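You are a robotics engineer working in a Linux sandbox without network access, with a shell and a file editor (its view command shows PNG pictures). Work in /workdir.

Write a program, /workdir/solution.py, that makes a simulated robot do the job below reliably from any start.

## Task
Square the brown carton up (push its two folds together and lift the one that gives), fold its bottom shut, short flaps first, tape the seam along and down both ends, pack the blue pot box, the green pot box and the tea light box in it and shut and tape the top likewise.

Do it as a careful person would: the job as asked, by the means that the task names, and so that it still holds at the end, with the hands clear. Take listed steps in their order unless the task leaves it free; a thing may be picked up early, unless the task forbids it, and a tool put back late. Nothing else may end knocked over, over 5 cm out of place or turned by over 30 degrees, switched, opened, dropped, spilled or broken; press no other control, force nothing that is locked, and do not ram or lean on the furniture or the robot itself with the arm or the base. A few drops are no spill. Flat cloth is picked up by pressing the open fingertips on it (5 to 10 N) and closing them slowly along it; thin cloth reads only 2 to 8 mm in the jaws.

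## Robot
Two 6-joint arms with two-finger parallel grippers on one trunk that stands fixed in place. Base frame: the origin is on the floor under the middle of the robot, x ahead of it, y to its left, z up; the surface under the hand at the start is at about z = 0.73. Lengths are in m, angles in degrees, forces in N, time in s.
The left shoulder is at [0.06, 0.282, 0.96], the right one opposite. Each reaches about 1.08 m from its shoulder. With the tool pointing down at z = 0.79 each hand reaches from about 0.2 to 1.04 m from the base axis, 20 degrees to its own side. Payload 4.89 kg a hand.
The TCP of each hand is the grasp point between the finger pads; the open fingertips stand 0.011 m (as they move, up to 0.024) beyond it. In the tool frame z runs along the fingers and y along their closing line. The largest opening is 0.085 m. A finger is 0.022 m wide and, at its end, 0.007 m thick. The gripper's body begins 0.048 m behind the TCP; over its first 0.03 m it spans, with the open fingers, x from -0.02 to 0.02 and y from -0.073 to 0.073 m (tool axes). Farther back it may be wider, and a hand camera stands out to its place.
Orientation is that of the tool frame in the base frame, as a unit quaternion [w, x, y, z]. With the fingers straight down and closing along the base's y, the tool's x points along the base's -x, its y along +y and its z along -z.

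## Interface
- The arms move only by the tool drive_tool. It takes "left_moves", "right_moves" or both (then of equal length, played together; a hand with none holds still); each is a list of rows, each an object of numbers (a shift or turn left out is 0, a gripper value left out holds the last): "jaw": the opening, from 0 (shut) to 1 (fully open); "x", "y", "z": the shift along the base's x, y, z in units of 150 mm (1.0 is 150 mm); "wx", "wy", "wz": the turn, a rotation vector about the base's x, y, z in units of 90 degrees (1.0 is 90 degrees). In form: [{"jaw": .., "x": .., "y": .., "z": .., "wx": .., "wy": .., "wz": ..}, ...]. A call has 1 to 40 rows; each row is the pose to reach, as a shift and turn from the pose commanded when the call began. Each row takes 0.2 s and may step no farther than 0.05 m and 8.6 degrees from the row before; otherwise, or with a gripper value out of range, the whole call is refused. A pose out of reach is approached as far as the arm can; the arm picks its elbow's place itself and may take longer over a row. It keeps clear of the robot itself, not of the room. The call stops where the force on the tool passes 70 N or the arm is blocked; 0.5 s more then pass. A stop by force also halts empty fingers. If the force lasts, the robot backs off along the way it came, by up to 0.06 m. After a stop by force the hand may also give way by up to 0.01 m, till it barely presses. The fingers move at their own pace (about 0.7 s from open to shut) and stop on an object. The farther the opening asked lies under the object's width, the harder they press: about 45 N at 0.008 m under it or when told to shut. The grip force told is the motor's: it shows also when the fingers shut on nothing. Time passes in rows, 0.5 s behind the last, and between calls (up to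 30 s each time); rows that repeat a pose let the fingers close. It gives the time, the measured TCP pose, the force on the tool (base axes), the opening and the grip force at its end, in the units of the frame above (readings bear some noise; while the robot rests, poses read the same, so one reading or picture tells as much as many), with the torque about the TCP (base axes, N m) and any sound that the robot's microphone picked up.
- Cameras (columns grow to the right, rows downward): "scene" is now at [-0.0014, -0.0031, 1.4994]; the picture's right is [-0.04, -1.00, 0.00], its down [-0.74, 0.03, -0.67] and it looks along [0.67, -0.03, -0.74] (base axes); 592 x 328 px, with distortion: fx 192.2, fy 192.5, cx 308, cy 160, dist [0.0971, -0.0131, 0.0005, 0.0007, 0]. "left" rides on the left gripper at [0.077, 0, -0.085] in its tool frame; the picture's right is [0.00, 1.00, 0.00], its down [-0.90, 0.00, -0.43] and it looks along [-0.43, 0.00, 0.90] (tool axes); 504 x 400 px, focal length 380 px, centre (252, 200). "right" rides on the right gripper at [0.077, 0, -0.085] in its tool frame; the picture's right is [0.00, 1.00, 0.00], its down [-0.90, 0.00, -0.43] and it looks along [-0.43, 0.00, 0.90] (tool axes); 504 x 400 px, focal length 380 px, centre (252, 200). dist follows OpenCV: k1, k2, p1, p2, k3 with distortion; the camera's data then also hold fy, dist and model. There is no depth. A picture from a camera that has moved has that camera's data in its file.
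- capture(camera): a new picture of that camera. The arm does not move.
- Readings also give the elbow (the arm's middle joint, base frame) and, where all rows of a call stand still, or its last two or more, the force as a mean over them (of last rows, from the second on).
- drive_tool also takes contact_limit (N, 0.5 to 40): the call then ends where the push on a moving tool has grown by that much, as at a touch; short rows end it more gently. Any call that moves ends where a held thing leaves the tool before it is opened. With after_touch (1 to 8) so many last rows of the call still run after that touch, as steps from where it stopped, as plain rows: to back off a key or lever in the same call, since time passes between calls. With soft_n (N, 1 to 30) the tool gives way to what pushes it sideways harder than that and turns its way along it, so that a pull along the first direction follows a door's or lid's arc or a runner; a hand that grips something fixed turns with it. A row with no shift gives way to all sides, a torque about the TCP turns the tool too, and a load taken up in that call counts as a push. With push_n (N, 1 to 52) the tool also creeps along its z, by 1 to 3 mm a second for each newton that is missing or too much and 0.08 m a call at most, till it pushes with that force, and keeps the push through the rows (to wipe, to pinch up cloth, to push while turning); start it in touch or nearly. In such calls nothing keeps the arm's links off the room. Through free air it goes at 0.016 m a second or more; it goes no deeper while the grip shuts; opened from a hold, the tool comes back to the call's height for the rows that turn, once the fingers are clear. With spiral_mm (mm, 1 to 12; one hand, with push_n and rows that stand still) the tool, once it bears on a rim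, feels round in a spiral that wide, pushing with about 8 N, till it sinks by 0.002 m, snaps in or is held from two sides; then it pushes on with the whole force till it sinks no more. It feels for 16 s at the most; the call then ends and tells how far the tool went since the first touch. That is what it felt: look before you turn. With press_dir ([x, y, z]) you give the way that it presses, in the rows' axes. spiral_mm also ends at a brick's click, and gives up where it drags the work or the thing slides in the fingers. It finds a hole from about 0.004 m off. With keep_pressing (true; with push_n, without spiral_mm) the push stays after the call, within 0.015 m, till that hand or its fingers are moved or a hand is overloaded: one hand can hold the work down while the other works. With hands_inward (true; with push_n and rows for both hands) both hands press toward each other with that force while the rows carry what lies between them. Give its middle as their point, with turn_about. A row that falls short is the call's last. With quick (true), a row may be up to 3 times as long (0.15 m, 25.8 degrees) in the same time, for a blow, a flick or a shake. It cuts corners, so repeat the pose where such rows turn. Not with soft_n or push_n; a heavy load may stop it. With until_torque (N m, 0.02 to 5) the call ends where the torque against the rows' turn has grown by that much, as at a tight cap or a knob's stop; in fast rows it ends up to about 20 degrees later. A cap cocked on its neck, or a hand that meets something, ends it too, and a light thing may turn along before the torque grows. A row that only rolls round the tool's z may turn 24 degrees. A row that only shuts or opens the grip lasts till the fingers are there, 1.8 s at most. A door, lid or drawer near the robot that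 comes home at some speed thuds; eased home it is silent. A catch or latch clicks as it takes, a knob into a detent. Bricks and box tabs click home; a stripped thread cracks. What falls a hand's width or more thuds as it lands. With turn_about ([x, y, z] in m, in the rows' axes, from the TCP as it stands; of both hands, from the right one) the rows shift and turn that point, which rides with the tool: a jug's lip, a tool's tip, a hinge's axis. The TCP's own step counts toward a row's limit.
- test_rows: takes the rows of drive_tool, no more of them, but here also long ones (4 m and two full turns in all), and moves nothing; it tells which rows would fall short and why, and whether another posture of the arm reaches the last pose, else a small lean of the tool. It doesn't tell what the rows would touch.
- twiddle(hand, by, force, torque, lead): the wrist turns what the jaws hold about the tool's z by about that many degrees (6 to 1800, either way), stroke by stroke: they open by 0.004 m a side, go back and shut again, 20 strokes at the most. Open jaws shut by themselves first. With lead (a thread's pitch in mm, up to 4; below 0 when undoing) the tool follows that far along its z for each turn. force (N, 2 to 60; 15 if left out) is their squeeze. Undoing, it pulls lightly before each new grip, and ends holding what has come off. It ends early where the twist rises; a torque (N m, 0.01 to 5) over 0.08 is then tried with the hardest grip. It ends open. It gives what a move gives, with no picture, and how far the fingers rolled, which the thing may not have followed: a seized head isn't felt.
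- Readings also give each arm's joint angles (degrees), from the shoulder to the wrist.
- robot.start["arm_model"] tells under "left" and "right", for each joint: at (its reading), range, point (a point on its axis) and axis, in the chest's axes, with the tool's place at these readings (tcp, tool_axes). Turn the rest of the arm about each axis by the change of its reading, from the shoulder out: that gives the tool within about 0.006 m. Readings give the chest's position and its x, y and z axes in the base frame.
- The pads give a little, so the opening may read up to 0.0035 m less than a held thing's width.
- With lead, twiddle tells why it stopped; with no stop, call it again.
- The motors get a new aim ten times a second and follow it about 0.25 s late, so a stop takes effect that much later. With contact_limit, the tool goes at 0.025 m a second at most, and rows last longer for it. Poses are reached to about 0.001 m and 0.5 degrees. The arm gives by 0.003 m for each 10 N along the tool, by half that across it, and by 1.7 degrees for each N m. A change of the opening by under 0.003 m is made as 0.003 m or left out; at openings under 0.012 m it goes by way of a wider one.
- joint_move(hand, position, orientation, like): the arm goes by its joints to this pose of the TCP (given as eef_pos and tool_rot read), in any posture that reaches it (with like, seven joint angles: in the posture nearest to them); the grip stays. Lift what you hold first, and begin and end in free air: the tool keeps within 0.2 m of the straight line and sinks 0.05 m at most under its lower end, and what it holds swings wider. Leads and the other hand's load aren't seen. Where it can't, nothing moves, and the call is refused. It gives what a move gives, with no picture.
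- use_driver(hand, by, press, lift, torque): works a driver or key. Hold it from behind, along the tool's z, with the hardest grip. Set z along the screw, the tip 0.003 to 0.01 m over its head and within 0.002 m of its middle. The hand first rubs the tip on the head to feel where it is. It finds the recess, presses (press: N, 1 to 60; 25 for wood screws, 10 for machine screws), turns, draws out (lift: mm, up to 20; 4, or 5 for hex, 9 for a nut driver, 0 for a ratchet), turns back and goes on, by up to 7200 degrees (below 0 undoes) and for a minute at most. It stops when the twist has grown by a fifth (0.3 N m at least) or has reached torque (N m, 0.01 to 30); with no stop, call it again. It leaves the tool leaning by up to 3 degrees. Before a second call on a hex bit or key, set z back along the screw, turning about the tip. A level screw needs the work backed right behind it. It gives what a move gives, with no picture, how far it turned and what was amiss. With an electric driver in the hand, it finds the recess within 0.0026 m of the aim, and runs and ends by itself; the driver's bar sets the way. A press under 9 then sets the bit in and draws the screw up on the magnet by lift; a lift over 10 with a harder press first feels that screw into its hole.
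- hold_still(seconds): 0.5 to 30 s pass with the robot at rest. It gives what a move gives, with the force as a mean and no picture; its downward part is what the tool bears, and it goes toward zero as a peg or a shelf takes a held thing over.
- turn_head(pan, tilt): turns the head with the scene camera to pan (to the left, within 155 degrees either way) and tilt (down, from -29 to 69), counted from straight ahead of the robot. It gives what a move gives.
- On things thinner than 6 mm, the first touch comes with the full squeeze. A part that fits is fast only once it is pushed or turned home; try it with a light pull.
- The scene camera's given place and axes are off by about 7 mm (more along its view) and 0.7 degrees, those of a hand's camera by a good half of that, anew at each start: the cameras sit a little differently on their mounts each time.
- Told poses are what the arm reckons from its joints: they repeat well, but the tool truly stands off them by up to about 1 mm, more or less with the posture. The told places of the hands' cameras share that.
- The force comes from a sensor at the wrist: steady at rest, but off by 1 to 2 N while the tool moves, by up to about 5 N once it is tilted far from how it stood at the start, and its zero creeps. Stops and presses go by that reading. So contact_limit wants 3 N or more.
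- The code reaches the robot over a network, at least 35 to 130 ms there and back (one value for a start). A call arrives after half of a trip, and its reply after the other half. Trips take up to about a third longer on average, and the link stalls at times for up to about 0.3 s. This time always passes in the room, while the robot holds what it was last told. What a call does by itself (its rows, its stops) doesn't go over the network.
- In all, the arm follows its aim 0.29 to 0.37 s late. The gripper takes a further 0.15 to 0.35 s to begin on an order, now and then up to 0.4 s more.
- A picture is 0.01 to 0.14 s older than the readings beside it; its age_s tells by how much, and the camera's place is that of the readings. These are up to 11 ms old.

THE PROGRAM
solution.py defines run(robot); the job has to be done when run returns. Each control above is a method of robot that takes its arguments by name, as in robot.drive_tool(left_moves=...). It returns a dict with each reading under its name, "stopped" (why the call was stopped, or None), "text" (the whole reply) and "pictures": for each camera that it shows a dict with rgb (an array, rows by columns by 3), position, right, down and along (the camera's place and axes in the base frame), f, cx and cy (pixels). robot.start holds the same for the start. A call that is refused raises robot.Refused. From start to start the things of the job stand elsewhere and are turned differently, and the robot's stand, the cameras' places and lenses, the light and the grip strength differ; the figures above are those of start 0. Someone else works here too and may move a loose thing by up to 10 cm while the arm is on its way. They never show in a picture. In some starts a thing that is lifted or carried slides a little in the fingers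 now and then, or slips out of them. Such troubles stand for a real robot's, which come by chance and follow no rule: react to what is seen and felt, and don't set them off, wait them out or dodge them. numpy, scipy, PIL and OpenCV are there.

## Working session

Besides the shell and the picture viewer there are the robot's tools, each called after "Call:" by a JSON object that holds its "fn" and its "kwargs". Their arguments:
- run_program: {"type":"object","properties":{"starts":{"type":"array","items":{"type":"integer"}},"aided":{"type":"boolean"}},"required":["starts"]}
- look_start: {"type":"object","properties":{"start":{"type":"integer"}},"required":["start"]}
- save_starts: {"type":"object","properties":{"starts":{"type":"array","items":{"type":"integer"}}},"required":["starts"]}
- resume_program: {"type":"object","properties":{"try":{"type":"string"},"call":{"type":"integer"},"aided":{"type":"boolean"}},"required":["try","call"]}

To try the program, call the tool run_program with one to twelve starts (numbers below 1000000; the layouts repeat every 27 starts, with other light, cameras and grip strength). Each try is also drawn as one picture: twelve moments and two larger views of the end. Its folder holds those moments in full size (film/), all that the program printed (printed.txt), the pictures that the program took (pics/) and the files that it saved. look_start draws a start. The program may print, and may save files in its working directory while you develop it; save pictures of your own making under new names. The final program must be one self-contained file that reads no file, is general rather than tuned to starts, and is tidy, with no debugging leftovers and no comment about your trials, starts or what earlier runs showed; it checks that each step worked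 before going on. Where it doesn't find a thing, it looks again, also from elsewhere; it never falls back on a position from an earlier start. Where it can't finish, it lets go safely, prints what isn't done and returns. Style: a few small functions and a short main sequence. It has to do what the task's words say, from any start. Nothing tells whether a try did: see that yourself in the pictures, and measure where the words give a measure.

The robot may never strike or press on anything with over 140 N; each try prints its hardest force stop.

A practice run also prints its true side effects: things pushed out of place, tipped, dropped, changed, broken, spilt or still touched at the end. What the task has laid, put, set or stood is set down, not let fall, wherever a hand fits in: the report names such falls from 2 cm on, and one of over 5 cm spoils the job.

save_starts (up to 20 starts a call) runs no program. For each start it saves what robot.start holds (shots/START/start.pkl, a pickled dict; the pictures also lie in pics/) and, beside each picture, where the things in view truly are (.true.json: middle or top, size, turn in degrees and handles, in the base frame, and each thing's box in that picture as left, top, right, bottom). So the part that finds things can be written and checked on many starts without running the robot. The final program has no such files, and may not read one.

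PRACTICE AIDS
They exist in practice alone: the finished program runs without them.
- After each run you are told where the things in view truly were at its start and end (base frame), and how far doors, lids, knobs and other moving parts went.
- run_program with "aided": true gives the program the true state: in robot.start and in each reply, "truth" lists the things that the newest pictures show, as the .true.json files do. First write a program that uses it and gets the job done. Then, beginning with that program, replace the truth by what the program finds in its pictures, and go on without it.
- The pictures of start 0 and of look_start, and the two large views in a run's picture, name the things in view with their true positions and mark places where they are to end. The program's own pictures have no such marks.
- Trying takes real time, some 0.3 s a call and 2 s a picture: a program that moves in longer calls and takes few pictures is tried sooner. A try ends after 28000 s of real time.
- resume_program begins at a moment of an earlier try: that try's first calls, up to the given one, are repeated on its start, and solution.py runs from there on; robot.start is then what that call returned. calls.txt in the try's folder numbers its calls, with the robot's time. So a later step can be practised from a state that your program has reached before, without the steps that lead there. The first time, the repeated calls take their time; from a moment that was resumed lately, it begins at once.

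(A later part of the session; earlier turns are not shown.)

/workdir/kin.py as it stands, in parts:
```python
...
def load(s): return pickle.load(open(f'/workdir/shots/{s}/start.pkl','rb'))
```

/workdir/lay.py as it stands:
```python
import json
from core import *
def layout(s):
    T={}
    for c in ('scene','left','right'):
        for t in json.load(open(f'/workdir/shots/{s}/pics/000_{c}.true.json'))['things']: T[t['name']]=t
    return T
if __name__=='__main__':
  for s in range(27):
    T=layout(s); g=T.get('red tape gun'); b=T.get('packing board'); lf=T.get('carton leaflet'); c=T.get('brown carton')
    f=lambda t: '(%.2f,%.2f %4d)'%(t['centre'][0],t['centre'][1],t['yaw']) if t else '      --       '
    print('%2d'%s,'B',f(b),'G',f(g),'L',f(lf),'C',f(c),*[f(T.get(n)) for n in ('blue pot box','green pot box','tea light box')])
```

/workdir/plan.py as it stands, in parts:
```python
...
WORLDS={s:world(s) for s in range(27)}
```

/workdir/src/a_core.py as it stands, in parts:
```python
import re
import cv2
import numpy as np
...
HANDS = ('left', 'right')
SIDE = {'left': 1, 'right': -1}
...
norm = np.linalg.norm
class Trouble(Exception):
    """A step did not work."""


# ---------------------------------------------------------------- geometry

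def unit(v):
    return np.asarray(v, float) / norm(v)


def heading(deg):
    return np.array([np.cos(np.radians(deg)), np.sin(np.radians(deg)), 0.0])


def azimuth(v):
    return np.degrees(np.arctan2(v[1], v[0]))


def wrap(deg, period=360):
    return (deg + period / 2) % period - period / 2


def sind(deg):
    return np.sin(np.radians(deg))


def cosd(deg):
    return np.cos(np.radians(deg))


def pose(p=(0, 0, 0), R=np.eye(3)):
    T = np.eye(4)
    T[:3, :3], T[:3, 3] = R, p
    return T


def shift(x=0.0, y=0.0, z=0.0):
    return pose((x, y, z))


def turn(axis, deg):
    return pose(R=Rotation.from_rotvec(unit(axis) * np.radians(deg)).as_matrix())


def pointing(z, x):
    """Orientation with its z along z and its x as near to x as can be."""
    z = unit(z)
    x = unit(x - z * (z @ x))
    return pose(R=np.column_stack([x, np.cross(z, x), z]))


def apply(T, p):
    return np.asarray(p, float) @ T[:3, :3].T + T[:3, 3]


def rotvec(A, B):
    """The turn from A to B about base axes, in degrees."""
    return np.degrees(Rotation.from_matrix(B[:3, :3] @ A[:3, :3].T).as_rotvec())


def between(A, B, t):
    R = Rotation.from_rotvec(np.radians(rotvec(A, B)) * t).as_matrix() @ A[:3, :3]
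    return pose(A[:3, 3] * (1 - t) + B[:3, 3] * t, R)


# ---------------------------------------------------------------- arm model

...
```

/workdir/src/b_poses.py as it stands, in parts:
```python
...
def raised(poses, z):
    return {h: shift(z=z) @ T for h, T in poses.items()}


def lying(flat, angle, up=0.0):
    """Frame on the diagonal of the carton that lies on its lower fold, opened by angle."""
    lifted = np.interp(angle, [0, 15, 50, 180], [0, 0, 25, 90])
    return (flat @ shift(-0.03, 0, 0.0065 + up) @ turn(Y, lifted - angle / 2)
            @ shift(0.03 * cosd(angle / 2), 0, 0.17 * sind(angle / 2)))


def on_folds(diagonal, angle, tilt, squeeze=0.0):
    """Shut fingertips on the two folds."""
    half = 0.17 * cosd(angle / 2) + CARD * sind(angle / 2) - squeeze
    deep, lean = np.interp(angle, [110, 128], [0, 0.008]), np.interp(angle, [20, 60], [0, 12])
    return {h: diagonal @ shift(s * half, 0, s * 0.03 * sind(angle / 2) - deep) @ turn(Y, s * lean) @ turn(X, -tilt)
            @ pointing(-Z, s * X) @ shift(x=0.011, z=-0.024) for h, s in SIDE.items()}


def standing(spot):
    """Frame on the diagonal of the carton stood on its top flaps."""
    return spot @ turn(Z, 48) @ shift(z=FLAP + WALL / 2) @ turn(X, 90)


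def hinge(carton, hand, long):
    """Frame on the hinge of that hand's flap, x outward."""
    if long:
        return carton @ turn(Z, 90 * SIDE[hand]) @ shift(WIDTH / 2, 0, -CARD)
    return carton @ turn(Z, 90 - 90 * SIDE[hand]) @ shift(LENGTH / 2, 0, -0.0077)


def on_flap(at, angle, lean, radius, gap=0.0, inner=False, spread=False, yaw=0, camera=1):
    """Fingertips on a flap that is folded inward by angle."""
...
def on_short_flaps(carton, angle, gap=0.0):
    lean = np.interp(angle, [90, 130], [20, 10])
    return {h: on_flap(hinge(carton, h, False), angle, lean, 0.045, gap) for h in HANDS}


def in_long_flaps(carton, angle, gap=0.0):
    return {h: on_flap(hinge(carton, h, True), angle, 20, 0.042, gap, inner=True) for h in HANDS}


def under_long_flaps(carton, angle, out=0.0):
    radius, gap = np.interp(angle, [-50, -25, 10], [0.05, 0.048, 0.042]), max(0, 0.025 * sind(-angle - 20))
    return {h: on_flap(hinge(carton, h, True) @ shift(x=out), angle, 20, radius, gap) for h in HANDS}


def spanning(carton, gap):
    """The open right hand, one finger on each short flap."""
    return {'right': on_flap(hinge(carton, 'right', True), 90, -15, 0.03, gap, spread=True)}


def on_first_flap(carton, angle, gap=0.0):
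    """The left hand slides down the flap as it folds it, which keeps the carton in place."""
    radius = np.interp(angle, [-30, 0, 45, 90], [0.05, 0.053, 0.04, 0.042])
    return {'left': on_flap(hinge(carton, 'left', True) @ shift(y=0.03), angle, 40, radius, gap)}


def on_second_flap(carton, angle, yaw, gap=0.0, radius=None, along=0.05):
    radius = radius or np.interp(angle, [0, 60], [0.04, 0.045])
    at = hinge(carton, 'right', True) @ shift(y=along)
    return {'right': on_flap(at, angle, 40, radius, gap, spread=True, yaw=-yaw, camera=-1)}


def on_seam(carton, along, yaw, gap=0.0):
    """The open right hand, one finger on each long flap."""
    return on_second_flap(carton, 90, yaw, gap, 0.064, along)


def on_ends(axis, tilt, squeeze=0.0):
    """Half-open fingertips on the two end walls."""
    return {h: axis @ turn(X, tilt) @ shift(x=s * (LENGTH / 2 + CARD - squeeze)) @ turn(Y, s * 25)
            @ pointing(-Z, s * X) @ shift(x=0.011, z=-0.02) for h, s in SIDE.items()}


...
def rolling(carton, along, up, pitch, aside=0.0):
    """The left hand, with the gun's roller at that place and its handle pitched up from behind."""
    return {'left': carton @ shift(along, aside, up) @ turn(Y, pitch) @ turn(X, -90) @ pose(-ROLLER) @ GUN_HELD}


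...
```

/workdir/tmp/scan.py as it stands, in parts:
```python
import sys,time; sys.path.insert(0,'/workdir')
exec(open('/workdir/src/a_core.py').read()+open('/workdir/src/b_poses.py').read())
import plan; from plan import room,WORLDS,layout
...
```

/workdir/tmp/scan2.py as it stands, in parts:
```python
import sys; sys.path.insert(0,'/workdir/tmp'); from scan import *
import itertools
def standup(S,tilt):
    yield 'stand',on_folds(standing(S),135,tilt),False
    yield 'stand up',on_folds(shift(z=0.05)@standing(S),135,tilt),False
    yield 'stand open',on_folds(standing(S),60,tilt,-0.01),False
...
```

```bash
cd /workdir
python3 - <<'E'
s=open('/workdir/src/a_core.py').read()
s=s.replace("import re\nimport cv2","import itertools\nimport re\n\nimport cv2")
s=s.replace("    return pose(R=Rotation.from_rotvec(unit(axis) * np.radians(deg)).as_matrix())","    return pose(R=cv2.Rodrigues(unit(axis) * np.radians(deg))[0])")
a=s.index("# ---------------------------------------------------------------- arm model")
s=s[:a]+'''def apart(A, B):
    return norm(A[:3, 3] - B[:3, 3])


# ---------------------------------------------------------------- arm model

def shoulder(hand):
    return np.array([0.06, 0.42 * SIDE[hand], 0.96])


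def arm_points(hand, q):
    """Tool pose, the arm's joints from shoulder to wrist, and the elbow's axis at joint angles q."""
    s = SIDE[hand]
    out, side = heading(-s * q[0]), s * heading(90 - s * q[0])
    elbow = shoulder(hand) + 0.425 * (sind(q[1]) * out + cosd(q[1]) * Z)
    wrist1 = elbow + 0.392 * (sind(q[1] + q[2]) * out + cosd(q[1] + q[2]) * Z)
    pitch = q[1] + q[2] - q[3]
    axis = cosd(pitch) * out - sind(pitch) * Z
    wrist2 = wrist1 - 0.1333 * side
    wrist3 = wrist2 + 0.1 * axis
    z = -sind(q[4]) * (sind(pitch) * out + cosd(pitch) * Z) - cosd(q[4]) * side
    T = pose(wrist3 + 0.242 * z) @ pointing(z, -axis) @ turn(Z, -s * q[5])
    return T, (shoulder(hand), elbow, wrist1, wrist2, wrist3), side


def joints(hand, T):
    """Joint angles for a tool pose in the arm's usual posture; out of reach, the elbow comes out straight."""
    s, z = SIDE[hand], T[:3, 2]
    d = T[:3, 3] - 0.242 * z - shoulder(hand)
    pan = azimuth(d) + s * np.degrees(np.arcsin(min(1, 0.1333 / norm(d[:2]))))
    out, left = heading(pan), heading(pan + 90)
    axis = unit(cross(z, left))
    far, high = (d - 0.1 * axis) @ out, (d - 0.1 * axis)[2]
    c = np.clip((far ** 2 + high ** 2 - 0.425 ** 2 - 0.392 ** 2) / (2 * 0.425 * 0.392), -1, 1)
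    elbow = np.degrees(np.arccos(c))
    lift = np.degrees(np.arctan2(far, high) - np.arctan2(0.392 * sind(elbow), 0.425 + 0.392 * c))
    pitch = np.degrees(np.arctan2(-axis[2], axis @ out))
    swing = np.degrees(np.arctan2(z @ cross(left, axis), -s * z @ left))
    roll = -s * np.degrees(np.arctan2(T[:3, 0] @ cross(axis, z), -T[:3, 0] @ axis))
    return np.array([-s * pan, lift, elbow, wrap(lift + elbow - pitch - 103) + 103, swing, roll])


def angles(poses):
    return {h: joints(h, T) for h, T in poses.items()}


# ---------------------------------------------------------------- moving

class Arms:
    """Both arms. A dict of hand: tool pose (4 x 4, base frame) is one station; a path is a list of stations."""

    def __init__(self, robot):
        self.robot, self.last = robot, robot.start
        self.aim = {h: self.measured(h) for h in HANDS}
        self.sounds = []

    def measured(self, hand):
        w, x, y, z = self.last[hand + '_tool_rot']
        return pose(self.last[hand + '_eef_pos'], Rotation.from_quat([x, y, z, w]).as_matrix())

    def force(self, hand):
        return np.array(self.last[hand + '_force'])

    def width(self, hand):
        return self.last[hand + '_grip_width']

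    def grip(self, hand):
        return self.last[hand + '_grip_force']

    def _row(self, hand, T, opening):
        step = np.r_[(T[:3, 3] - self.aim[hand][:3, 3]) / 0.15, rotvec(self.aim[hand], T) / 90]
        row = dict(zip(('x', 'y', 'z', 'wx', 'wy', 'wz'), map(float, step)))
        return row if opening is None else dict(row, jaw=float(min(1, opening / 0.085)))

    def _spaced(self, path, step, deg):
        """The path, from the present aim on, cut into rows that are short enough."""
        rows, at = [], self.aim
        for to in path:
            n = max(max(apart(at[h], T) / step, norm(rotvec(at[h], T)) / deg) for h, T in to.items())
            n = max(1, int(np.ceil(n - 1e-6)))
            rows += [{h: between(at[h], T, (i + 1) / n) for h, T in to.items()} for i in range(n)]
            at = to
        return rows

    def slide(self, path, opening=None, step=0.015, deg=7.5, limit=None, holding=False):
        """Go through the stations on straight lines; tells why it stopped, if it did."""
        rows = self._spaced(path, step, deg)
        openings = opening if isinstance(opening, dict) else dict.fromkeys(HANDS, opening)
        options = {'contact_limit': limit} if limit else {}
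        while rows:
            moves = {h + '_moves': [self._row(h, row[h], openings.get(h)) for row in rows[:40]] for h in rows[0]}
            self.last = self.robot.drive_tool(**moves, **options)
            self.sounds += [line for line in self.last['text'].splitlines() if 'heard' in line]
            stop = self.last['stopped']
            if not stop:
                self.aim.update(rows[:40][-1])
                rows = rows[40:]
                continue
            self.aim = {h: self.measured(h) for h in HANDS}
            at_row = re.search(r'row (\\d+)', stop)
            if 'left the tool' not in stop or not at_row:
                return stop
            if holding:
                raise Slipped('it slipped out of the fingers')
            rows = self._spaced(rows[int(at_row.group(1)) - 1:], 0.049, 8.5)
        return None

    def glide(self, path, *args, **options):
        stop = self.slide(path, *args, **options)
        if stop:
            raise Trouble(stop)

    def swing(self, stations, **options):
        """Go by the joints from the first set of joint angles through the others."""
        path, ts = [], np.linspace(0, 1, 41)
        for a, b in zip(stations, stations[1:]):
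            def at(t):
                return {h: arm_points(h, a[h] + (b[h] - a[h]) * t)[0] for h in b}
            fine = [at(t) for t in ts]
            rows = np.cumsum([0] + [max(max(apart(p[h], q[h]) / 0.035, norm(rotvec(p[h], q[h])) / 8) for h in b) + 1e-6
                                    for p, q in zip(fine, fine[1:])])
            path += [at(t) for t in np.interp(np.linspace(0, rows[-1], int(rows[-1]) + 2)[1:], rows, ts)]
        self.glide(path, step=0.049, deg=8.5, **options)

    def wait(self, hands, rows=2, opening=None, **options):
        self.glide([{h: self.aim[h] for h in hands}] * rows, opening, **options)

    def feel(self, station, values, along, newtons, **options):
        """Step through station(value) until the hands are pushed back, each along its direction, that much more."""
        self.glide([station(values[0])] * 3, **options)
        before = {h: self.force(h) for h in along}
        for value in values[1:]:
            self.glide([station(value)] * 3, **options)
            if np.mean([(self.force(h) - before[h]) @ way for h, way in along.items()]) > newtons:
                return value
        raise Trouble('nothing was felt where something should be')
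'''
s=s.replace('''    """A step did not work."""
''','''    """A step did not work."""


class Slipped(Trouble):
    """The hand lost what it held."""
''')
s=s.replace('''def heading(deg):''','''def cross(a, b):
    return np.array([a[1] * b[2] - a[2] * b[1], a[2] * b[0] - a[0] * b[2], a[0] * b[1] - a[1] * b[0]])


def heading(deg):''').replace("np.column_stack([x, np.cross(z, x), z])","np.array([x, cross(z, x), z]).T")
open('/workdir/src/a_core.py','w').write(s)
E
python3 - <<'E'
import sys; sys.path.insert(0,'/workdir')
import core
exec(open('/workdir/src/a_core.py').read())
rng=np.random.default_rng(0)
for k in range(6):
    h=HANDS[k%2]; q=np.array([10,20,90,100,80,30])+rng.normal(size=6)*20
    T=arm_points(h,q)[0]; print(abs(T-core.arm_points(h,q)[0]).max(),abs(joints(h,T)-q).max())
E
grep -h -o "stopped in row[^.]*" runs/*/printed.txt | sed -E 's/[0-9]+/N/g' | sort | uniq -c | sort -rn | head; grep -h "heard" runs/025_start4/printed.txt | head -5
```

```text
2.220446049250313e-16 1.7763568394002505e-14
2.220446049250313e-16 1.4210854715202004e-14
1.1102230246251565e-16 1.4210854715202004e-14
0.0 4.263256414560601e-14
1.1102230246251565e-16 1.4210854715202004e-14
1.1102230246251565e-16 2.842170943040401e-14
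      7 stopped in row N (left hand): the force on the tool passed its limit at N N (th 
      4 stopped in row N (left hand): the force on the tool passed i 
      3 stopped in row N (left hand): the force on the tool changed by as muc  
      2 stopped in row N (left hand): the held thing left the tool; the commanded pose is now the measured one )
      2 stopped in row N (left hand): the held thing left the tool;  
      2 stopped in row N (left hand): the force on the tool changed by as much as was asked; the commanded pose now lies on the row's line, as far along as the tool got
      2 stopped in row N (left hand): the force on the tool changed by as much  
      1 stopped in row N (right hand): the force on the tool passed its limit at N N (the readings are from after the stop); the commanded pose is now the measured one 
      1 stopped in row N (right hand): the force on the tool passed its limit at N N (the readings are from after the stop); the commanded pose is now the measured one
      1 stopped in row N (right hand): the force on the tool passed its limit at N N (t 
s 0.000 u 0.007 e 75 F -0.7 -0.2 4.7  at 0.0056 0.0001 0.0132  [-0.7  0.4 -1.2] ['heard: rip']
s 0.020 u 0.008 e 82 F -0.1 -0.3 6.4  at 0.0256 -0.0005 0.0134  [-0.7  0.6 -1.2] ['heard: rip']
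s 0.040 u 0.009 e 90 F -0.3 0.1 7.1  at 0.0444 -0.0003 0.0139  [-0.8  0.8 -1. ] ['heard: rip']
s 0.055 u 0.010 e 100 F -0.6 -0.3 8.0  at 0.0584 0.0002 0.0143  [-1.1  0.9 -1. ] ['heard: rip']
s 0.070 u 0.011 e 110 F -0.3 -0.1 8.0  at 0.0714 0.0001 0.0144  [-1.2  0.7 -1.3] ['heard: rip']
```

```bash
cd /workdir && cat > src/c_plan.py <<'E'


# ---------------------------------------------------------------- room to move

GUN_BALLS = np.array([[-0.14, -0.018, 0, 0.018], [-0.1, -0.018, 0, 0.018], [0.032, 0.01, 0, 0.058],
                      [0.09, -0.03, 0, 0.032], [0.132, -0.043, 0, 0.028]])
GUN_LOAD = {'left': np.c_[apply(inv(GUN_HELD), GUN_BALLS[:, :3]), GUN_BALLS[:, 3]]}
BOARD, FLAT, GUN = (0.84, 0.33), (0.34, 0.241), (0.307, 0.125)
WORK_AREA = (0.3, 0.25)
ENOUGH = 0.025


class Bench:
    """Where the things are. Their frames lie on the board; the board's x points to the left hand's end."""

    def __init__(self, board, leaflet):
        self.board, self.leaflet = board, leaflet
        self.gun, self.boxes, self.carton, self.carton_size = None, {}, None, None
        self.loads = {}  # hand: balls in its tool frame

    def put_carton(self, frame, size):
        self.carton, self.carton_size = frame.copy(), size
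        self.carton[2, 3] = self.board[2, 3]

    def loose(self):
        """Frame and size of the gun and the boxes, as far as they lie about."""
        gun = [] if self.gun is None else [(self.gun, (*GUN, 0.058))]
        return gun + [(T, BOXES[name]) for name, T in self.boxes.items()]

    def blocks(self, everything):
        """Things to keep clear of, each as the inverse of its frame and its half size."""
        things = [(self.board @ shift(z=-1), (3, 3, 1)), (self.leaflet @ turn(X, 26.8) @ shift(0, -0.03, -0.15), (0.42, 0.09, 0.3))]
        if everything:
            things += self.loose() + ([] if self.carton is None else [(self.carton, self.carton_size)])
        return [(inv(T @ shift(z=size[2] / 2)), np.array(size) / 2) for T, size in things]


def arm_balls(hand, q, load, fingers):
    """The arm as balls (x, y, z, radius)."""
    T, (base, elbow, wrist1, wrist2, wrist3), side = arm_points(hand, q)
    rods = [(base - 0.138 * side, elbow - 0.138 * side, 0.06), (elbow - 0.16 * side, elbow, 0.06), (elbow, wrist1, 0.045),
            (wrist1 + 0.02 * side, wrist2, 0.042), (1.25 * wrist2 - 0.25 * wrist3, wrist3, 0.042)]
    tool = [((0, 0, -0.267), (0, 0, -0.11), 0.042), ((0, -0.045, -0.066), (0, 0.045, -0.066), 0.02),
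            ((0, 0, -0.09), (0.07, 0, -0.09), 0.027)]
    if fingers:
        tool += [((0, s * 0.05, -0.04), (0, s * 0.038, 0.008), 0.013) for s in (-1, 1)]
    ends = np.array([(*a, r, *b, r) for a, b, r in rods] + [(*apply(T, a), r, *apply(T, b), r) for a, b, r in tool])
    t = np.linspace(0, 1, 6)[:, None, None]
    balls = (ends[:, :4] * (1 - t) + ends[:, 4:] * t).reshape(-1, 4)
    return balls if load is None else np.vstack([balls, np.c_[apply(T, load[:, :3]), load[:, 3]]])


def room(qs, blocks, loads, fingers=False):
    """Least distance of the arms to the blocks, each other and the ends of their reach."""
    margins, arms = [], []
    for hand, q in qs.items():
        balls = arm_balls(hand, q, loads.get(hand), fingers)
        arms.append(balls)
        margins += [0.817 * (1 - cosd(q[2] / 2)) - 0.004, 0.006 * (q[:, None] - JOINT_RANGE).dot([[1, 0], [0, -1]]).min(),
                    0.004 * (82 - abs(abs(q[4]) - 90))]
        margins += [(norm(np.maximum(abs(apply(T, balls[:, :3])) - half, 0), axis=1) - balls[:, 3]).min() for T, half in blocks]
    for a, b in itertools.combinations(arms, 2):
        margins.append((norm(a[:, None, :3] - b[:, :3], axis=2) - a[:, None, 3] - b[:, 3]).min())
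    return min(margins)


def least_room(bench, stations, loads={}, needed=0.0):
    """The room at the tightest of the stations; it gives up as soon as that is under what is needed."""
    blocks, least = bench.blocks(False), ENOUGH
    for station in stations:
        least = min(least, room(angles(station), blocks, loads))
        if least <= needed:
            break
    return least


def route(bench, start, goal):
    """Joint angles to go through, with detours where the direct way comes too near to something."""
    blocks, chance = bench.blocks(True), np.random.default_rng(0)

    def room_at(qs):
        return room({**start, **qs}, blocks, bench.loads, fingers=True)

    def clear(a, b, margin):
        n = int(max(abs(a[h] - b[h]).max() for h in goal) / 4) + 2
        return all(room_at({h: a[h] + (b[h] - a[h]) * t for h in goal}) > margin
                   for t in chance.permutation(np.linspace(0, 1, n + 1)[1:-1]))

    most = min(room_at(start) - 0.004, room_at(goal) - 0.004, ENOUGH)
    for attempt in range(1500):
        spread, margin = min(25, attempt * 0.3), min(most, ENOUGH - attempt * 1.2e-5)
        parts = [[], [0.5], [0.25, 0.75]][min(attempt, 1 + attempt % 2)]
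        way = [start] + [{h: start[h] + (goal[h] - start[h]) * t + chance.normal(0, spread, 6) * [0.5, 0.7, 0.7, 1, 1, 1]
                          for h in goal} for t in parts] + [goal]
        if all(room_at(q) > margin for q in way[1:-1]) and all(clear(a, b, margin) for a, b in zip(way, way[1:])):
            return way
    raise Trouble('there is no free way for the arm')


def gap_between(A, size_a, B, size_b):
    """Distance of two rectangles on the board; below 0 where they overlap."""
    axes = np.vstack([A[:2, :2].T, B[:2, :2].T])
    reach = abs(axes @ A[:2, :2]) @ np.array(size_a[:2]) / 2 + abs(axes @ B[:2, :2]) @ np.array(size_b[:2]) / 2
    return (abs(axes @ (A[:2, 3] - B[:2, 3])) - reach).max()


def overhang(bench, T, size):
    on_board = inv(bench.board) @ T
    return max(0, *(abs(on_board[:2, 3]) + abs(on_board[:2, :2]) @ np.array(size[:2]) / 2 - np.array(BOARD) / 2))


# ---------------------------------------------------------------- choosing places and postures

def best(options, score):
    """The option with the highest score, and that score; of equals, the first."""
    scores = [score(option) for option in options]
    return options[int(np.argmax(scores))], max(scores)


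def holding_yaw(bench, carton):
    """How the right hand is best turned while it holds the flaps for the tape."""
    def score(yaw):
        first, second = on_seam(carton, 0.05, yaw), on_seam(carton, -0.06, yaw)
        taping = [{**rolling(carton, 0.124, -0.058, 145), **second}, {**rolling(carton, -0.15, -0.055, 70), **first},
                  {**rolling(carton, -0.04, 0.009, 70), **first}, {**rolling(carton, 0.085, 0.011, 120), **second},
                  {**rolling(carton, 0.16, 0.03, 130), **second}]
        folding = [{**on_first_flap(carton, 90), **on_second_flap(carton, -30, yaw, 0.045)}, raised(first, 0.05),
                   {**on_first_flap(carton, 90), **first}]
        least = least_room(bench, taping, GUN_LOAD)
        return least if least <= 0 else min(least, least_room(bench, folding))
    return best([20, 35, 50], score)


def tipping_tilt(bench, spot):
    """The hands' tilt from which the carton is best tipped by a quarter turn."""
    def score(tilt):
        return least_room(bench, (on_ends(spot @ shift(z=z), tilt + more, squeeze)
                                  for more in (0, 90, 45) for z, squeeze in ((0.0735, -0.04), (0.125, 0))))
    return best([-45, -60, -30, -70], score)


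def spot_room(bench, spot, tilt, needed):
    """The room for the whole job with the carton standing there."""
    low, high = spot @ shift(z=UPRIGHT), spot @ shift(z=UPENDED)
    stations = [in_long_flaps(low, -100), under_long_flaps(low, -50, 0.05), raised(in_long_flaps(low, 0, 0.016), 0.05),
                on_folds(shift(z=0.1) @ standing(spot), FOLD_STOP, tilt), on_folds(standing(spot), 60, tilt, -0.01)]
    for carton in (high, low):
        stations += [{**on_first_flap(carton, -30, 0.045), **spanning(carton, 0.09)}, on_short_flaps(carton, 133),
                     raised(on_short_flaps(carton, 0, 0.025), 0.05)]
    least = least_room(bench, stations, needed=needed)
    for choose, frame in ((holding_yaw, high), (holding_yaw, low), (tipping_tilt, spot)):
        if least > needed:
            least = min(least, choose(bench, frame)[1])
    return least


def in_the_way(bench, spot):
    return [name for name, T in bench.boxes.items() if gap_between(T, BOXES[name], spot, WORK_AREA) < 0]


def choose_spot(bench, tilt):
    """Where on the board to work: with room for the arms, and with few boxes to set aside."""
    def cost(spot):
        return 0.002 * len(in_the_way(bench, spot)) + 0.2 * overhang(bench, spot, (LENGTH + 0.02, WIDTH + 0.02))
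    spots = [bench.board @ shift(x, y) @ turn(Z, yaw) for yaw in (0, -8, 8, -16, -30, -38, -45, -52)
             for y in (0.04, 0.02, 0.06, 0, 0.08, -0.03, -0.06) for x in np.arange(0.06, -0.33, -0.025)]
    chosen, top = None, 0.0
    for spot in sorted(spots, key=cost):
        if top + cost(spot) < ENOUGH - 0.001 and gap_between(spot, WORK_AREA, bench.gun, GUN) > 0:
            score = spot_room(bench, spot, tilt, top + cost(spot)) - cost(spot)
            if score > top:
                chosen, top = spot, score
    if chosen is None:
        raise Trouble('no place on the board is within reach of both hands')
    return chosen


def fold_gaps(bench, flat):
    """Least distance of the loose things from the flat carton and the fingers' places at its folds."""
    return min(gap_between(flat, part, T, size) for T, size in bench.loose() for part in (FLAT, (FLAT[0] + 0.06, 0.06)))


def choose_opening(bench, flat):
    """The nearest place at which the flat carton can be opened, and the hands' tilt for that."""
    def score(option):
        move, tilt = option
        place = pose(move) @ flat
        stations = [on_folds(lying(place, 0), 0, tilt, -0.015), on_folds(lying(place, 0, 0.05), 0, tilt, -0.015),
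                    on_folds(lying(place, FOLD_STOP, 0.05), FOLD_STOP, tilt)]
        cost = 0.1 * norm(move) + 0.008 * move.any() + 0.0003 * (45 - tilt)
        return min(least_room(bench, stations), ENOUGH + 2 * fold_gaps(bench, place)) - cost
    steps = (0, -0.03, 0.03, -0.06, 0.06)
    (move, tilt), _ = best([(bench.board[:3, :3] @ [x, y, 0], tilt) for x in steps for y in steps for tilt in (45, 35, 28)], score)
    return pose(move) @ flat, tilt


def box_grips(name):
    """Tool poses in a box's frame that take it from above across its width."""
    length, width, height = BOXES[name]
    return [turn(Z, yaw) @ shift(min(0.012, (length - width) / 2) * -1, 0, height + 0.004) @ pointing(-Z, X)
            for yaw in ((0, 90, 180, 270) if length == width else (0, 180))]


def choose_grip(bench, name, targets):
    """Hand, grip and target (one of the box's frames on offer) that leave most room for fingers and arm."""
    def score(option):
        hand, grip, target = option
        taken = bench.boxes[name] @ grip
        beside = [gap_between(taken, (0.022, BOXES[name][1] + 0.036), T, size) for T, size in bench.loose()
                  if T is not bench.boxes[name]]
        least = least_room(bench, [{hand: shift(z=z) @ T} for T in (taken, target(grip)) for z in (0, 0.17)])
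        return min(least, *(0.01 + np.array(beside + [1]))) - 0.0001 * (hand == 'left')
    return best([(hand, grip, target) for hand in HANDS for grip in box_grips(name) for target in targets], score)


def free_places(bench, name, spot, flat):
    """Places on the board where a box is in nobody's way, the nearest first."""
    size, here = BOXES[name], bench.boxes[name]
    others = [(T, s) for T, s in bench.loose() if T is not here] + [(flat, FLAT), (flat, (FLAT[0] + 0.08, 0.08)), (spot, WORK_AREA)]
    places = [bench.board @ shift(x, y) @ turn(Z, yaw) for x in np.arange(-0.39, 0.4, 0.015)
              for y in np.linspace(-0.141, 0.141, 19) for yaw in (0, 90)]
    gaps = [min(0.03, *(gap_between(T, size, *other) for other in others)) if overhang(bench, T, size) < 0.004 else -1 for T in places]
    return [T for T, gap in sorted(zip(places, gaps), key=lambda p: apart(p[0], here) - 20 * p[1]) if gap > 0.012]
E
cat > tmp/load.py <<'E'
import sys,time; sys.path.insert(0,'/workdir')
exec(''.join(open('/workdir/src/%s.py'%n).read() for n in ('a_core','b_poses','c_plan')))
import plan; from plan import WORLDS,layout
np.set_printoptions(precision=3,suppress=True,linewidth=200)
def flat_of(s):
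    t=layout(s)['brown carton inside']; return pose([*t['top'][:2],0.742])@turn(Z,t['yaw'])@shift(0.07,0.045)@turn(Z,180)
def bench_of(s):
    B,leaf=WORLDS[s]; T=layout(s); b=Bench(B@turn(Z,180),leaf@turn(Z,180)); on=lambda t: pose([*t['centre'][:2],0.742])@turn(Z,t['yaw'])
    b.gun=on(T['red tape gun']) if 'red tape gun' in T else B@shift(-0.3)@turn(Z,85)
    b.boxes={n:on(T[n]) for n in BOXES}; return b
E
cat > tmp/scan4.py <<'E'
from load import *
for s in map(int,sys.argv[1:]):
    t0=time.time(); b=bench_of(s); f=flat_of(s); place,tilt=choose_opening(b,f); t1=time.time()
    spot=choose_spot(b,tilt); r=inv(b.board)@spot; t2=time.time()
    o='%2d drag %s tilt %d spot %s %3d  base %s room %.3f yaw %s tip %s'%(s,(inv(b.board)@place)[:2,3]-(inv(b.board)@f)[:2,3],tilt,r[:2,3],azimuth(r[:3,0]),spot[:2,3],spot_room(b,spot,tilt,0),holding_yaw(b,spot@shift(z=UPENDED))[0],tipping_tilt(b,spot)[0])
    for n in in_the_way(b,spot):
        P=free_places(b,n,spot,place); o+=' %s:%d'%(n[:3],len(P))
        if P: b.boxes[n]=P[0]; o+=str((inv(b.board)@P[0])[:2,3])
    print(o,'t %.0f %.0f %.0f'%(t1-t0,t2-t1,time.time()-t2))
E
export OMP_NUM_THREADS=1; (python3 tmp/scan4.py $(seq 0 13) > tmp/o1.txt 2>&1 & python3 tmp/scan4.py $(seq 14 26) > tmp/o2.txt 2>&1; wait); cat tmp/o1.txt tmp/o2.txt
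```

```text
 0 drag [0.   0.06] tilt 35 spot [-0.165  0.08 ]   0  base [0.608 0.049] room 0.025 yaw 20 tip -60 blu:246[-0.195 -0.11 ] tea:67[-0.315 -0.11 ] t 0 1 1
 1 drag [0. 0.] tilt 28 spot [-0.265 -0.03 ] -45  base [0.452 0.209] room 0.006 yaw 20 tip -60 blu:110[ 0.12  -0.141] gre:66[ 0.03  -0.141] tea:14[0.195 0.094] t 0 4 1
 2 drag [0. 0.] tilt 35 spot [-0.09  0.04]   0  base [ 0.586 -0.024] room 0.025 yaw 20 tip -60 t 0 0 0
 3 drag [0. 0.] tilt 35 spot [-0.065  0.06 ]  -7  base [0.571 0.151] room 0.025 yaw 20 tip -70 t 0 1 0
 4 drag [0. 0.] tilt 35 spot [-0.065  0.04 ]   0  base [0.557 0.098] room 0.025 yaw 20 tip -45 t 0 0 0
 5 drag [0. 0.] tilt 35 spot [-0.04  0.04]   0  base [0.583 0.109] room 0.025 yaw 20 tip -60 t 0 0 0
 6 drag [0. 0.] tilt 35 spot [-0.015  0.06 ]   0  base [0.576 0.09 ] room 0.025 yaw 20 tip -60 t 0 0 0
 7 drag [0. 0.] tilt 35 spot [-0.115  0.02 ]  -8  base [0.548 0.049] room 0.024 yaw 20 tip -60 t 0 1 0
 8 drag [0. 0.] tilt 35 spot [-0.115  0.02 ]   0  base [0.542 0.036] room 0.025 yaw 20 tip -45 t 0 0 0
 9 drag [0.03 0.  ] tilt 35 spot [-0.14  0.04]   0  base [0.534 0.081] room 0.025 yaw 20 tip -45 blu:166[-0.36  -0.047] tea:21[-0.345  0.078] t 0 1 1
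10 drag [0. 0.] tilt 35 spot [-0.09  0.06] -16  base [0.614 0.182] room 0.025 yaw 20 tip -60 t 0 1 0
11 drag [0. 0.] tilt 45 spot [-0.115  0.04 ] -15  base [0.61  0.131] room 0.025 yaw 20 tip -70 blu:274[-0.33   0.078] t 0 2 0
12 drag [0. 0.] tilt 35 spot [-0.165  0.06 ]   0  base [0.611 0.042] room 0.025 yaw 20 tip -60 gre:60[-0.375 -0.031] t 0 1 0
13 drag [0. 0.] tilt 35 spot [-0.14  0.04]   0  base [0.499 0.045] room 0.025 yaw 20 tip -45 t 0 0 0
14 drag [0. 0.] tilt 35 spot [-0.015  0.06 ]   0  base [0.601 0.089] room 0.025 yaw 20 tip -60 t 0 0 0
15 drag [0. 0.] tilt 35 spot [-0.09  0.08]   0  base [0.572 0.115] room 0.025 yaw 20 tip -45 t 0 0 0
16 drag [0. 0.] tilt 35 spot [-0.115  0.04 ]   0  base [0.599 0.055] room 0.025 yaw 20 tip -60 tea:29[-0.315  0.094] t 0 1 0
17 drag [0. 0.] tilt 35 spot [-0.14  0.08]   0  base [0.604 0.018] room 0.025 yaw 20 tip -60 tea:73[-0.345  0.094] t 0 1 0
18 drag [0. 0.] tilt 35 spot [-0.04  0.04]   0  base [0.568 0.128] room 0.025 yaw 20 tip -45 t 0 0 0
19 drag [0. 0.] tilt 35 spot [0.01 0.06]  -8  base [0.607 0.103] room 0.024 yaw 20 tip -60 t 0 1 0
20 drag [0. 0.] tilt 35 spot [-0.015  0.04 ]   0  base [0.61  0.071] room 0.024 yaw 20 tip -60 t 0 0 0
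21 drag [0. 0.] tilt 35 spot [-0.04  0.06]   0  base [0.56  0.069] room 0.025 yaw 20 tip -60 t 0 1 0
22 drag [ 0.   -0.03] tilt 35 spot [-0.14  0.04]   0  base [0.562 0.121] room 0.025 yaw 20 tip -45 tea:43[-0.345  0.016] t 0 1 0
23 drag [0. 0.] tilt 35 spot [0.01 0.04]   0  base [0.608 0.091] room 0.025 yaw 20 tip -60 t 0 0 0
24 drag [0. 0.] tilt 35 spot [-0.04  0.06]   0  base [0.589 0.092] room 0.025 yaw 20 tip -60 t 0 0 0
25 drag [0. 0.] tilt 28 spot [-0.09  0.06]   0  base [0.561 0.053] room 0.025 yaw 20 tip -60 t 0 0 0
26 drag [0. 0.] tilt 35 spot [-0.09  0.06]   0  base [0.602 0.012] room 0.025 yaw 20 tip -60 gre:112[-0.3   -0.016] t 0 1 0
```

```bash
cd /workdir && python3 - <<'E'
s=open('src/c_plan.py').read()
a=s.index("def in_the_way"); b=s.index("def choose_spot")
s=s[:a]+'''def opening_area(flat):
    """The flat carton and the fingers' places at its folds."""
    return [(flat, FLAT), (flat, (FLAT[0] + 0.06, 0.06))]


def in_the_way(bench, areas):
    return [name for name, T in bench.boxes.items() if any(gap_between(T, BOXES[name], *area) < 0 for area in areas)]


'''+s[b:]
s=s.replace("len(in_the_way(bench, spot))","len(in_the_way(bench, [(spot, WORK_AREA)]))")
a=s.index("def fold_gaps"); b=s.index("def box_grips")
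s=s[:a]+'''def choose_opening(bench, flat):
    """The nearest place at which the flat carton can be opened, and the hands' tilt for that."""
    def score(option):
        move, tilt = option
        place = pose(move) @ flat
        stations = [on_folds(lying(place, 0), 0, tilt, -0.015), on_folds(lying(place, 0, 0.05), 0, tilt, -0.015),
                    on_folds(lying(place, FOLD_STOP, 0.05), FOLD_STOP, tilt)]
        to_gun = min(gap_between(bench.gun, GUN, *area) for area in opening_area(place))
        cost = 0.1 * norm(move) + 0.012 * move.any() + 0.0003 * (38 - tilt) + 0.002 * len(in_the_way(bench, opening_area(place)))
        return min(least_room(bench, stations), ENOUGH + 2 * to_gun) - cost
    steps = (0, -0.03, 0.03, -0.06, 0.06)
    (move, tilt), _ = best([(bench.board[:3, :3] @ [x, y, 0], tilt) for x in steps for y in steps for tilt in (38, 28)], score)
    return pose(move) @ flat, tilt


'''+s[b:]
s=s.replace("def free_places(bench, name, spot, flat):","def free_places(bench, name, areas):").replace(" + [(flat, FLAT), (flat, (FLAT[0] + 0.08, 0.08)), (spot, WORK_AREA)]"," + areas")
s=s.replace("self.board @ shift(z=-1), (3, 3, 1)","self.board @ shift(z=-1.005), (3, 3, 1)")
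open('src/c_plan.py','w').write(s)
s=open('tmp/scan4.py').read()
s=s.replace("for n in in_the_way(b,spot):","areas=opening_area(f)+opening_area(place)+[(spot,WORK_AREA)]\n    for n in in_the_way(b,areas):").replace("free_places(b,n,spot,place)","free_places(b,n,areas)")
open('tmp/scan4.py','w').write(s)
E
cat >> tmp/load.py <<'E'
PART=['upper','elbow','fore','w1','w2','w3','knuckle','cam','fing','fing']
def why(qs,blocks,loads={},fingers=False):
    out=[]; arms=[]; n=10 if fingers else 8
    nm=lambda i: PART[i%n] if i<6*n else 'load'
    for h,q in qs.items():
        b=arm_balls(h,q,loads.get(h),fingers); arms.append(b); l=(q[:,None]-JOINT_RANGE).dot([[1,0],[0,-1]]).min(axis=1)
        out+=[(0.817*(1-cosd(q[2]/2))-0.004,h+' far'),(0.006*l.min(),h+' lim%d'%l.argmin()),(0.004*(82-abs(abs(q[4])-90)),h+' sing')]
        for k,(T,half) in enumerate(blocks):
            d=norm(np.maximum(abs(apply(T,b[:,:3]))-half,0),axis=1)-b[:,3]; out.append((d.min(),'%s %s block%d'%(h,nm(d.argmin()),k)))
    if len(arms)==2:
        a,b=arms; d=norm(a[:,None,:3]-b[:,:3],axis=2)-a[:,None,3]-b[:,3]; i,j=np.unravel_index(d.argmin(),d.shape); out.append((d.min(),nm(i)+'-'+nm(j)))
    m=min(out); return round(float(m[0]),3),m[1]
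E
cat > tmp/s1.py <<'E'
from load import *
b=bench_of(1); bl=b.blocks(False)
for xy in ((0.452,0.209),(0.48,0.2),(0.48,0.16),(0.45,0.15)):
  for hd in (45,53):
    spot=pose([*xy,0.742])@turn(Z,hd); low,high=spot@shift(z=UPRIGHT),spot@shift(z=UPENDED); o={}
    o['splay']=in_long_flaps(low,-100); o['unspl']=under_long_flaps(low,-50,0.05); o['splayin']=raised(in_long_flaps(low,0,0.016),0.05); o['stup']=on_folds(shift(z=0.1)@standing(spot),135,28); o['stop']=on_folds(standing(spot),60,28,-0.01)
    for n,c in (('H',high),('L',low)):
        o[n+'span']={**on_first_flap(c,-30,0.045),**spanning(c,0.09)}; o[n+'A0']=on_first_flap(c,0); o[n+'short']=on_short_flaps(c,133); o[n+'shortup']=raised(on_short_flaps(c,0,0.025),0.05)
    r=[(why(angles(v),bl),k) for k,v in o.items()]
    print(xy,hd,'over %.3f'%overhang(b,spot,(0.22,0.16)),[x for x in r if x[0][0]<0.024],holding_yaw(b,high),holding_yaw(b,low),tipping_tilt(b,spot))
E
python3 tmp/s1.py; python3 tmp/scan4.py 0 1 9 22 25
```

```text
(0.452, 0.209) 45 over 0.000 [((0.012, 'left lim2'), 'Lspan'), ((0.008, 'left lim2'), 'LA0')] (20, 0.025) (20, np.float64(0.011578417978275071)) (-60, np.float64(0.00609182591599796))
(0.452, 0.209) 53 over 0.000 [((0.017, 'left lim2'), 'unspl'), ((0.013, 'left lim1'), 'Hspan'), ((-0.058, 'left lim1'), 'Lspan'), ((-0.008, 'left lim2'), 'LA0')] (20, 0.025) (20, np.float64(0.00893876223583851)) (-70, 0.025)
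(0.48, 0.2) 45 over 0.027 [((-0.014, 'left lim2'), 'Lspan'), ((0.021, 'left lim2'), 'LA0')] (20, 0.025) (20, 0.025) (-60, np.float64(0.015840804261390735))
(0.48, 0.2) 53 over 0.023 [((0.022, 'right far'), 'stup'), ((-0.032, 'left lim2'), 'Lspan'), ((0.009, 'left lim2'), 'LA0')] (20, 0.025) (20, 0.025) (-70, 0.025)
(0.48, 0.16) 45 over 0.028 [((-0.03, 'left lim2'), 'Lspan')] (20, 0.025) (20, 0.025) (-70, 0.025)
(0.48, 0.16) 53 over 0.030 [((0.01, 'left lim2'), 'Hspan'), ((-0.05, 'left lim2'), 'Lspan'), ((0.023, 'left lim2'), 'LA0')] (20, 0.025) (20, 0.025) (-60, np.float64(0.007028826060264521))
(0.45, 0.15) 45 over 0.038 [((-0.03, 'left lim2'), 'Lspan'), ((0.01, 'left lim2'), 'LA0')] (20, 0.025) (20, 0.025) (-70, 0.025)
(0.45, 0.15) 53 over 0.040 [((0.018, 'left lim2'), 'unspl'), ((0.008, 'left lim2'), 'Hspan'), ((-0.054, 'left lim2'), 'Lspan'), ((0.008, 'left lim2'), 'LA0')] (20, 0.025) (20, 0.025) (-45, np.float64(0.015265341523329166))
 0 drag [0. 0.] tilt 38 spot [-0.165  0.08 ]   0  base [0.608 0.049] room 0.025 yaw 20 tip -60 blu:166[-0.195 -0.11 ] tea:39[-0.315 -0.11 ] t 0 1 1
 1 drag [0. 0.] tilt 28 spot [-0.265 -0.03 ] -45  base [0.452 0.209] room 0.006 yaw 20 tip -60 blu:122[ 0.12  -0.141] gre:78[ 0.03  -0.141] tea:25[0.195 0.094] t 0 4 1
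 9 drag [0. 0.] tilt 38 spot [-0.14  0.04]   0  base [0.534 0.081] room 0.025 yaw 20 tip -45 blu:166[-0.36  -0.047] tea:21[-0.345  0.078] t 0 2 1
22 drag [0. 0.] tilt 38 spot [-0.14  0.04]   0  base [0.562 0.121] room 0.025 yaw 20 tip -45 tea:37[-0.345  0.016] t 0 1 0
25 drag [0. 0.] tilt 28 spot [-0.09  0.06]   0  base [0.561 0.053] room 0.025 yaw 20 tip -60 t 0 0 0
```

```bash
cd /workdir && python3 - <<'E'
s=open('src/b_poses.py').read()
s=s.replace("""    radius = np.interp(angle, [-30, 0, 45, 90], [0.05, 0.053, 0.04, 0.042])
    return {'left': on_flap(hinge(carton, 'left', True) @ shift(y=0.03), angle, 40, radius, gap)}""","""    radius, lean = np.interp(angle, [-30, 0, 45, 90], [0.05, 0.053, 0.04, 0.042]), np.interp(angle, [-10, 60], [22, 40])
    return {'left': on_flap(hinge(carton, 'left', True) @ shift(y=0.03), angle, lean, radius, gap)}""")
open('src/b_poses.py','w').write(s)
E
python3 tmp/s1.py; cat > tmp/s25.py <<'E'
from load import *
for s in (25,1,0):
  b=bench_of(s); bl=b.blocks(False); f=flat_of(s)
  for mv in ((0,0),(0,0.03),(0,0.06),(-0.03,0.03),(-0.06,0.03),(0,-0.03),(0,-0.06),(-0.03,-0.03)):
    place=pose(b.board[:3,:3]@[*mv,0])@f
    print(s,mv,'gun %.3f'%min(gap_between(b.gun,GUN,*a) for a in opening_area(place)),[min(why(angles(x),bl) for x in [on_folds(lying(place,0),0,t,-0.015),on_folds(lying(place,0,0.05),0,t,-0.015),on_folds(lying(place,135,0.05),135,t)]) for t in (38,28,18)])
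E
python3 tmp/s25.py
```

```text
(0.452, 0.209) 45 over 0.000 [((0.022, 'left lim2'), 'Lspan')] (20, 0.025) (20, np.float64(0.011578417978275071)) (-60, np.float64(0.00609182591599796))
(0.452, 0.209) 53 over 0.000 [((0.017, 'left lim2'), 'unspl'), ((0.012, 'left lim2'), 'Lspan')] (20, 0.025) (20, np.float64(0.00893876223583851)) (-70, 0.025)
(0.48, 0.2) 45 over 0.027 [] (20, 0.025) (20, 0.025) (-60, np.float64(0.015840804261390735))
(0.48, 0.2) 53 over 0.023 [((0.022, 'right far'), 'stup')] (20, 0.025) (20, 0.025) (-70, 0.025)
(0.48, 0.16) 45 over 0.028 [] (20, 0.025) (20, 0.025) (-70, 0.025)
(0.48, 0.16) 53 over 0.030 [] (20, 0.025) (20, 0.025) (-60, np.float64(0.007028826060264521))
(0.45, 0.15) 45 over 0.038 [] (20, 0.025) (20, 0.025) (-70, 0.025)
(0.45, 0.15) 53 over 0.040 [((0.018, 'left lim2'), 'unspl')] (20, 0.025) (20, 0.025) (-45, np.float64(0.015265341523329166))
25 (0, 0) gun 0.033 [(0.011, 'right w1 block1'), (0.024, 'right cam block1'), (0.026, 'right cam block1')]
25 (0, 0.03) gun 0.038 [(0.032, 'right w1 block1'), (0.046, 'right w1 block1'), (0.052, 'right cam block1')]
25 (0, 0.06) gun 0.043 [(0.035, 'left knuckle block0'), (0.05, 'right knuckle block0'), (0.063, 'left knuckle block0')]
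25 (-0.03, 0.03) gun 0.068 [(0.035, 'left knuckle block0'), (0.047, 'right w1 block1'), (0.05, 'right cam block1')]
25 (-0.06, 0.03) gun 0.097 [(0.035, 'right knuckle block0'), (0.046, 'right cam block1'), (0.048, 'right cam block1')]
25 (0, -0.03) gun 0.030 [(-0.009, 'right w1 block1'), (-0.003, 'right cam block1'), (-0.001, 'right cam block1')]
25 (0, -0.06) gun 0.028 [(-0.027, 'right cam block1'), (-0.027, 'right cam block1'), (-0.027, 'right cam block1')]
25 (-0.03, -0.03) gun 0.060 [(-0.009, 'right cam block1'), (-0.005, 'right cam block1'), (-0.003, 'right cam block1')]
1 (0, 0) gun 0.097 [(-0.028, 'upper-w2'), (0.016, 'left lim2'), (0.051, 'left lim2')]
1 (0, 0.03) gun 0.099 [(-0.079, 'upper-w1'), (-0.022, 'upper-w2'), (0.028, 'left lim2')]
1 (0, 0.06) gun 0.102 [(-0.058, 'upper-cam'), (-0.072, 'upper-w1'), (-0.002, 'upper-w2')]
1 (-0.03, 0.03) gun 0.129 [(-0.068, 'left lim2'), (-0.03, 'left lim2'), (0.01, 'left lim2')]
1 (-0.06, 0.03) gun 0.159 [(-0.096, 'left lim2'), (-0.052, 'left lim2'), (-0.007, 'left lim2')]
1 (0, -0.03) gun 0.094 [(0.01, 'left lim2'), (0.039, 'left lim2'), (0.063, 'right knuckle block0')]
1 (0, -0.06) gun 0.091 [(0.034, 'left lim2'), (0.05, 'left knuckle block0'), (0.063, 'left knuckle block0')]
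1 (-0.03, -0.03) gun 0.124 [(-0.01, 'left lim2'), (0.022, 'left lim2'), (0.059, 'left lim2')]
0 (0, 0) gun -0.004 [(0.035, 'left knuckle block0'), (0.05, 'right knuckle block0'), (0.063, 'left knuckle block0')]
0 (0, 0.03) gun -0.002 [(0.035, 'left knuckle block0'), (0.05, 'right knuckle block0'), (0.063, 'left knuckle block0')]
0 (0, 0.06) gun 0.001 [(0.035, 'left knuckle block0'), (0.05, 'left knuckle block0'), (0.063, 'left knuckle block0')]
0 (-0.03, 0.03) gun 0.028 [(0.035, 'left knuckle block0'), (0.05, 'left knuckle block0'), (0.063, 'right knuckle block0')]
0 (-0.06, 0.03) gun 0.058 [(0.035, 'left knuckle block0'), (0.05, 'left knuckle block0'), (0.063, 'right knuckle block0')]
0 (0, -0.03) gun -0.007 [(0.035, 'left knuckle block0'), (0.05, 'right knuckle block0'), (0.04, 'left far')]
0 (0, -0.06) gun -0.010 [(0.035, 'left knuckle block0'), (0.048, 'left far'), (0.015, 'left far')]
0 (-0.03, -0.03) gun 0.023 [(0.035, 'right knuckle block0'), (0.05, 'left knuckle block0'), (0.058, 'left far')]
```

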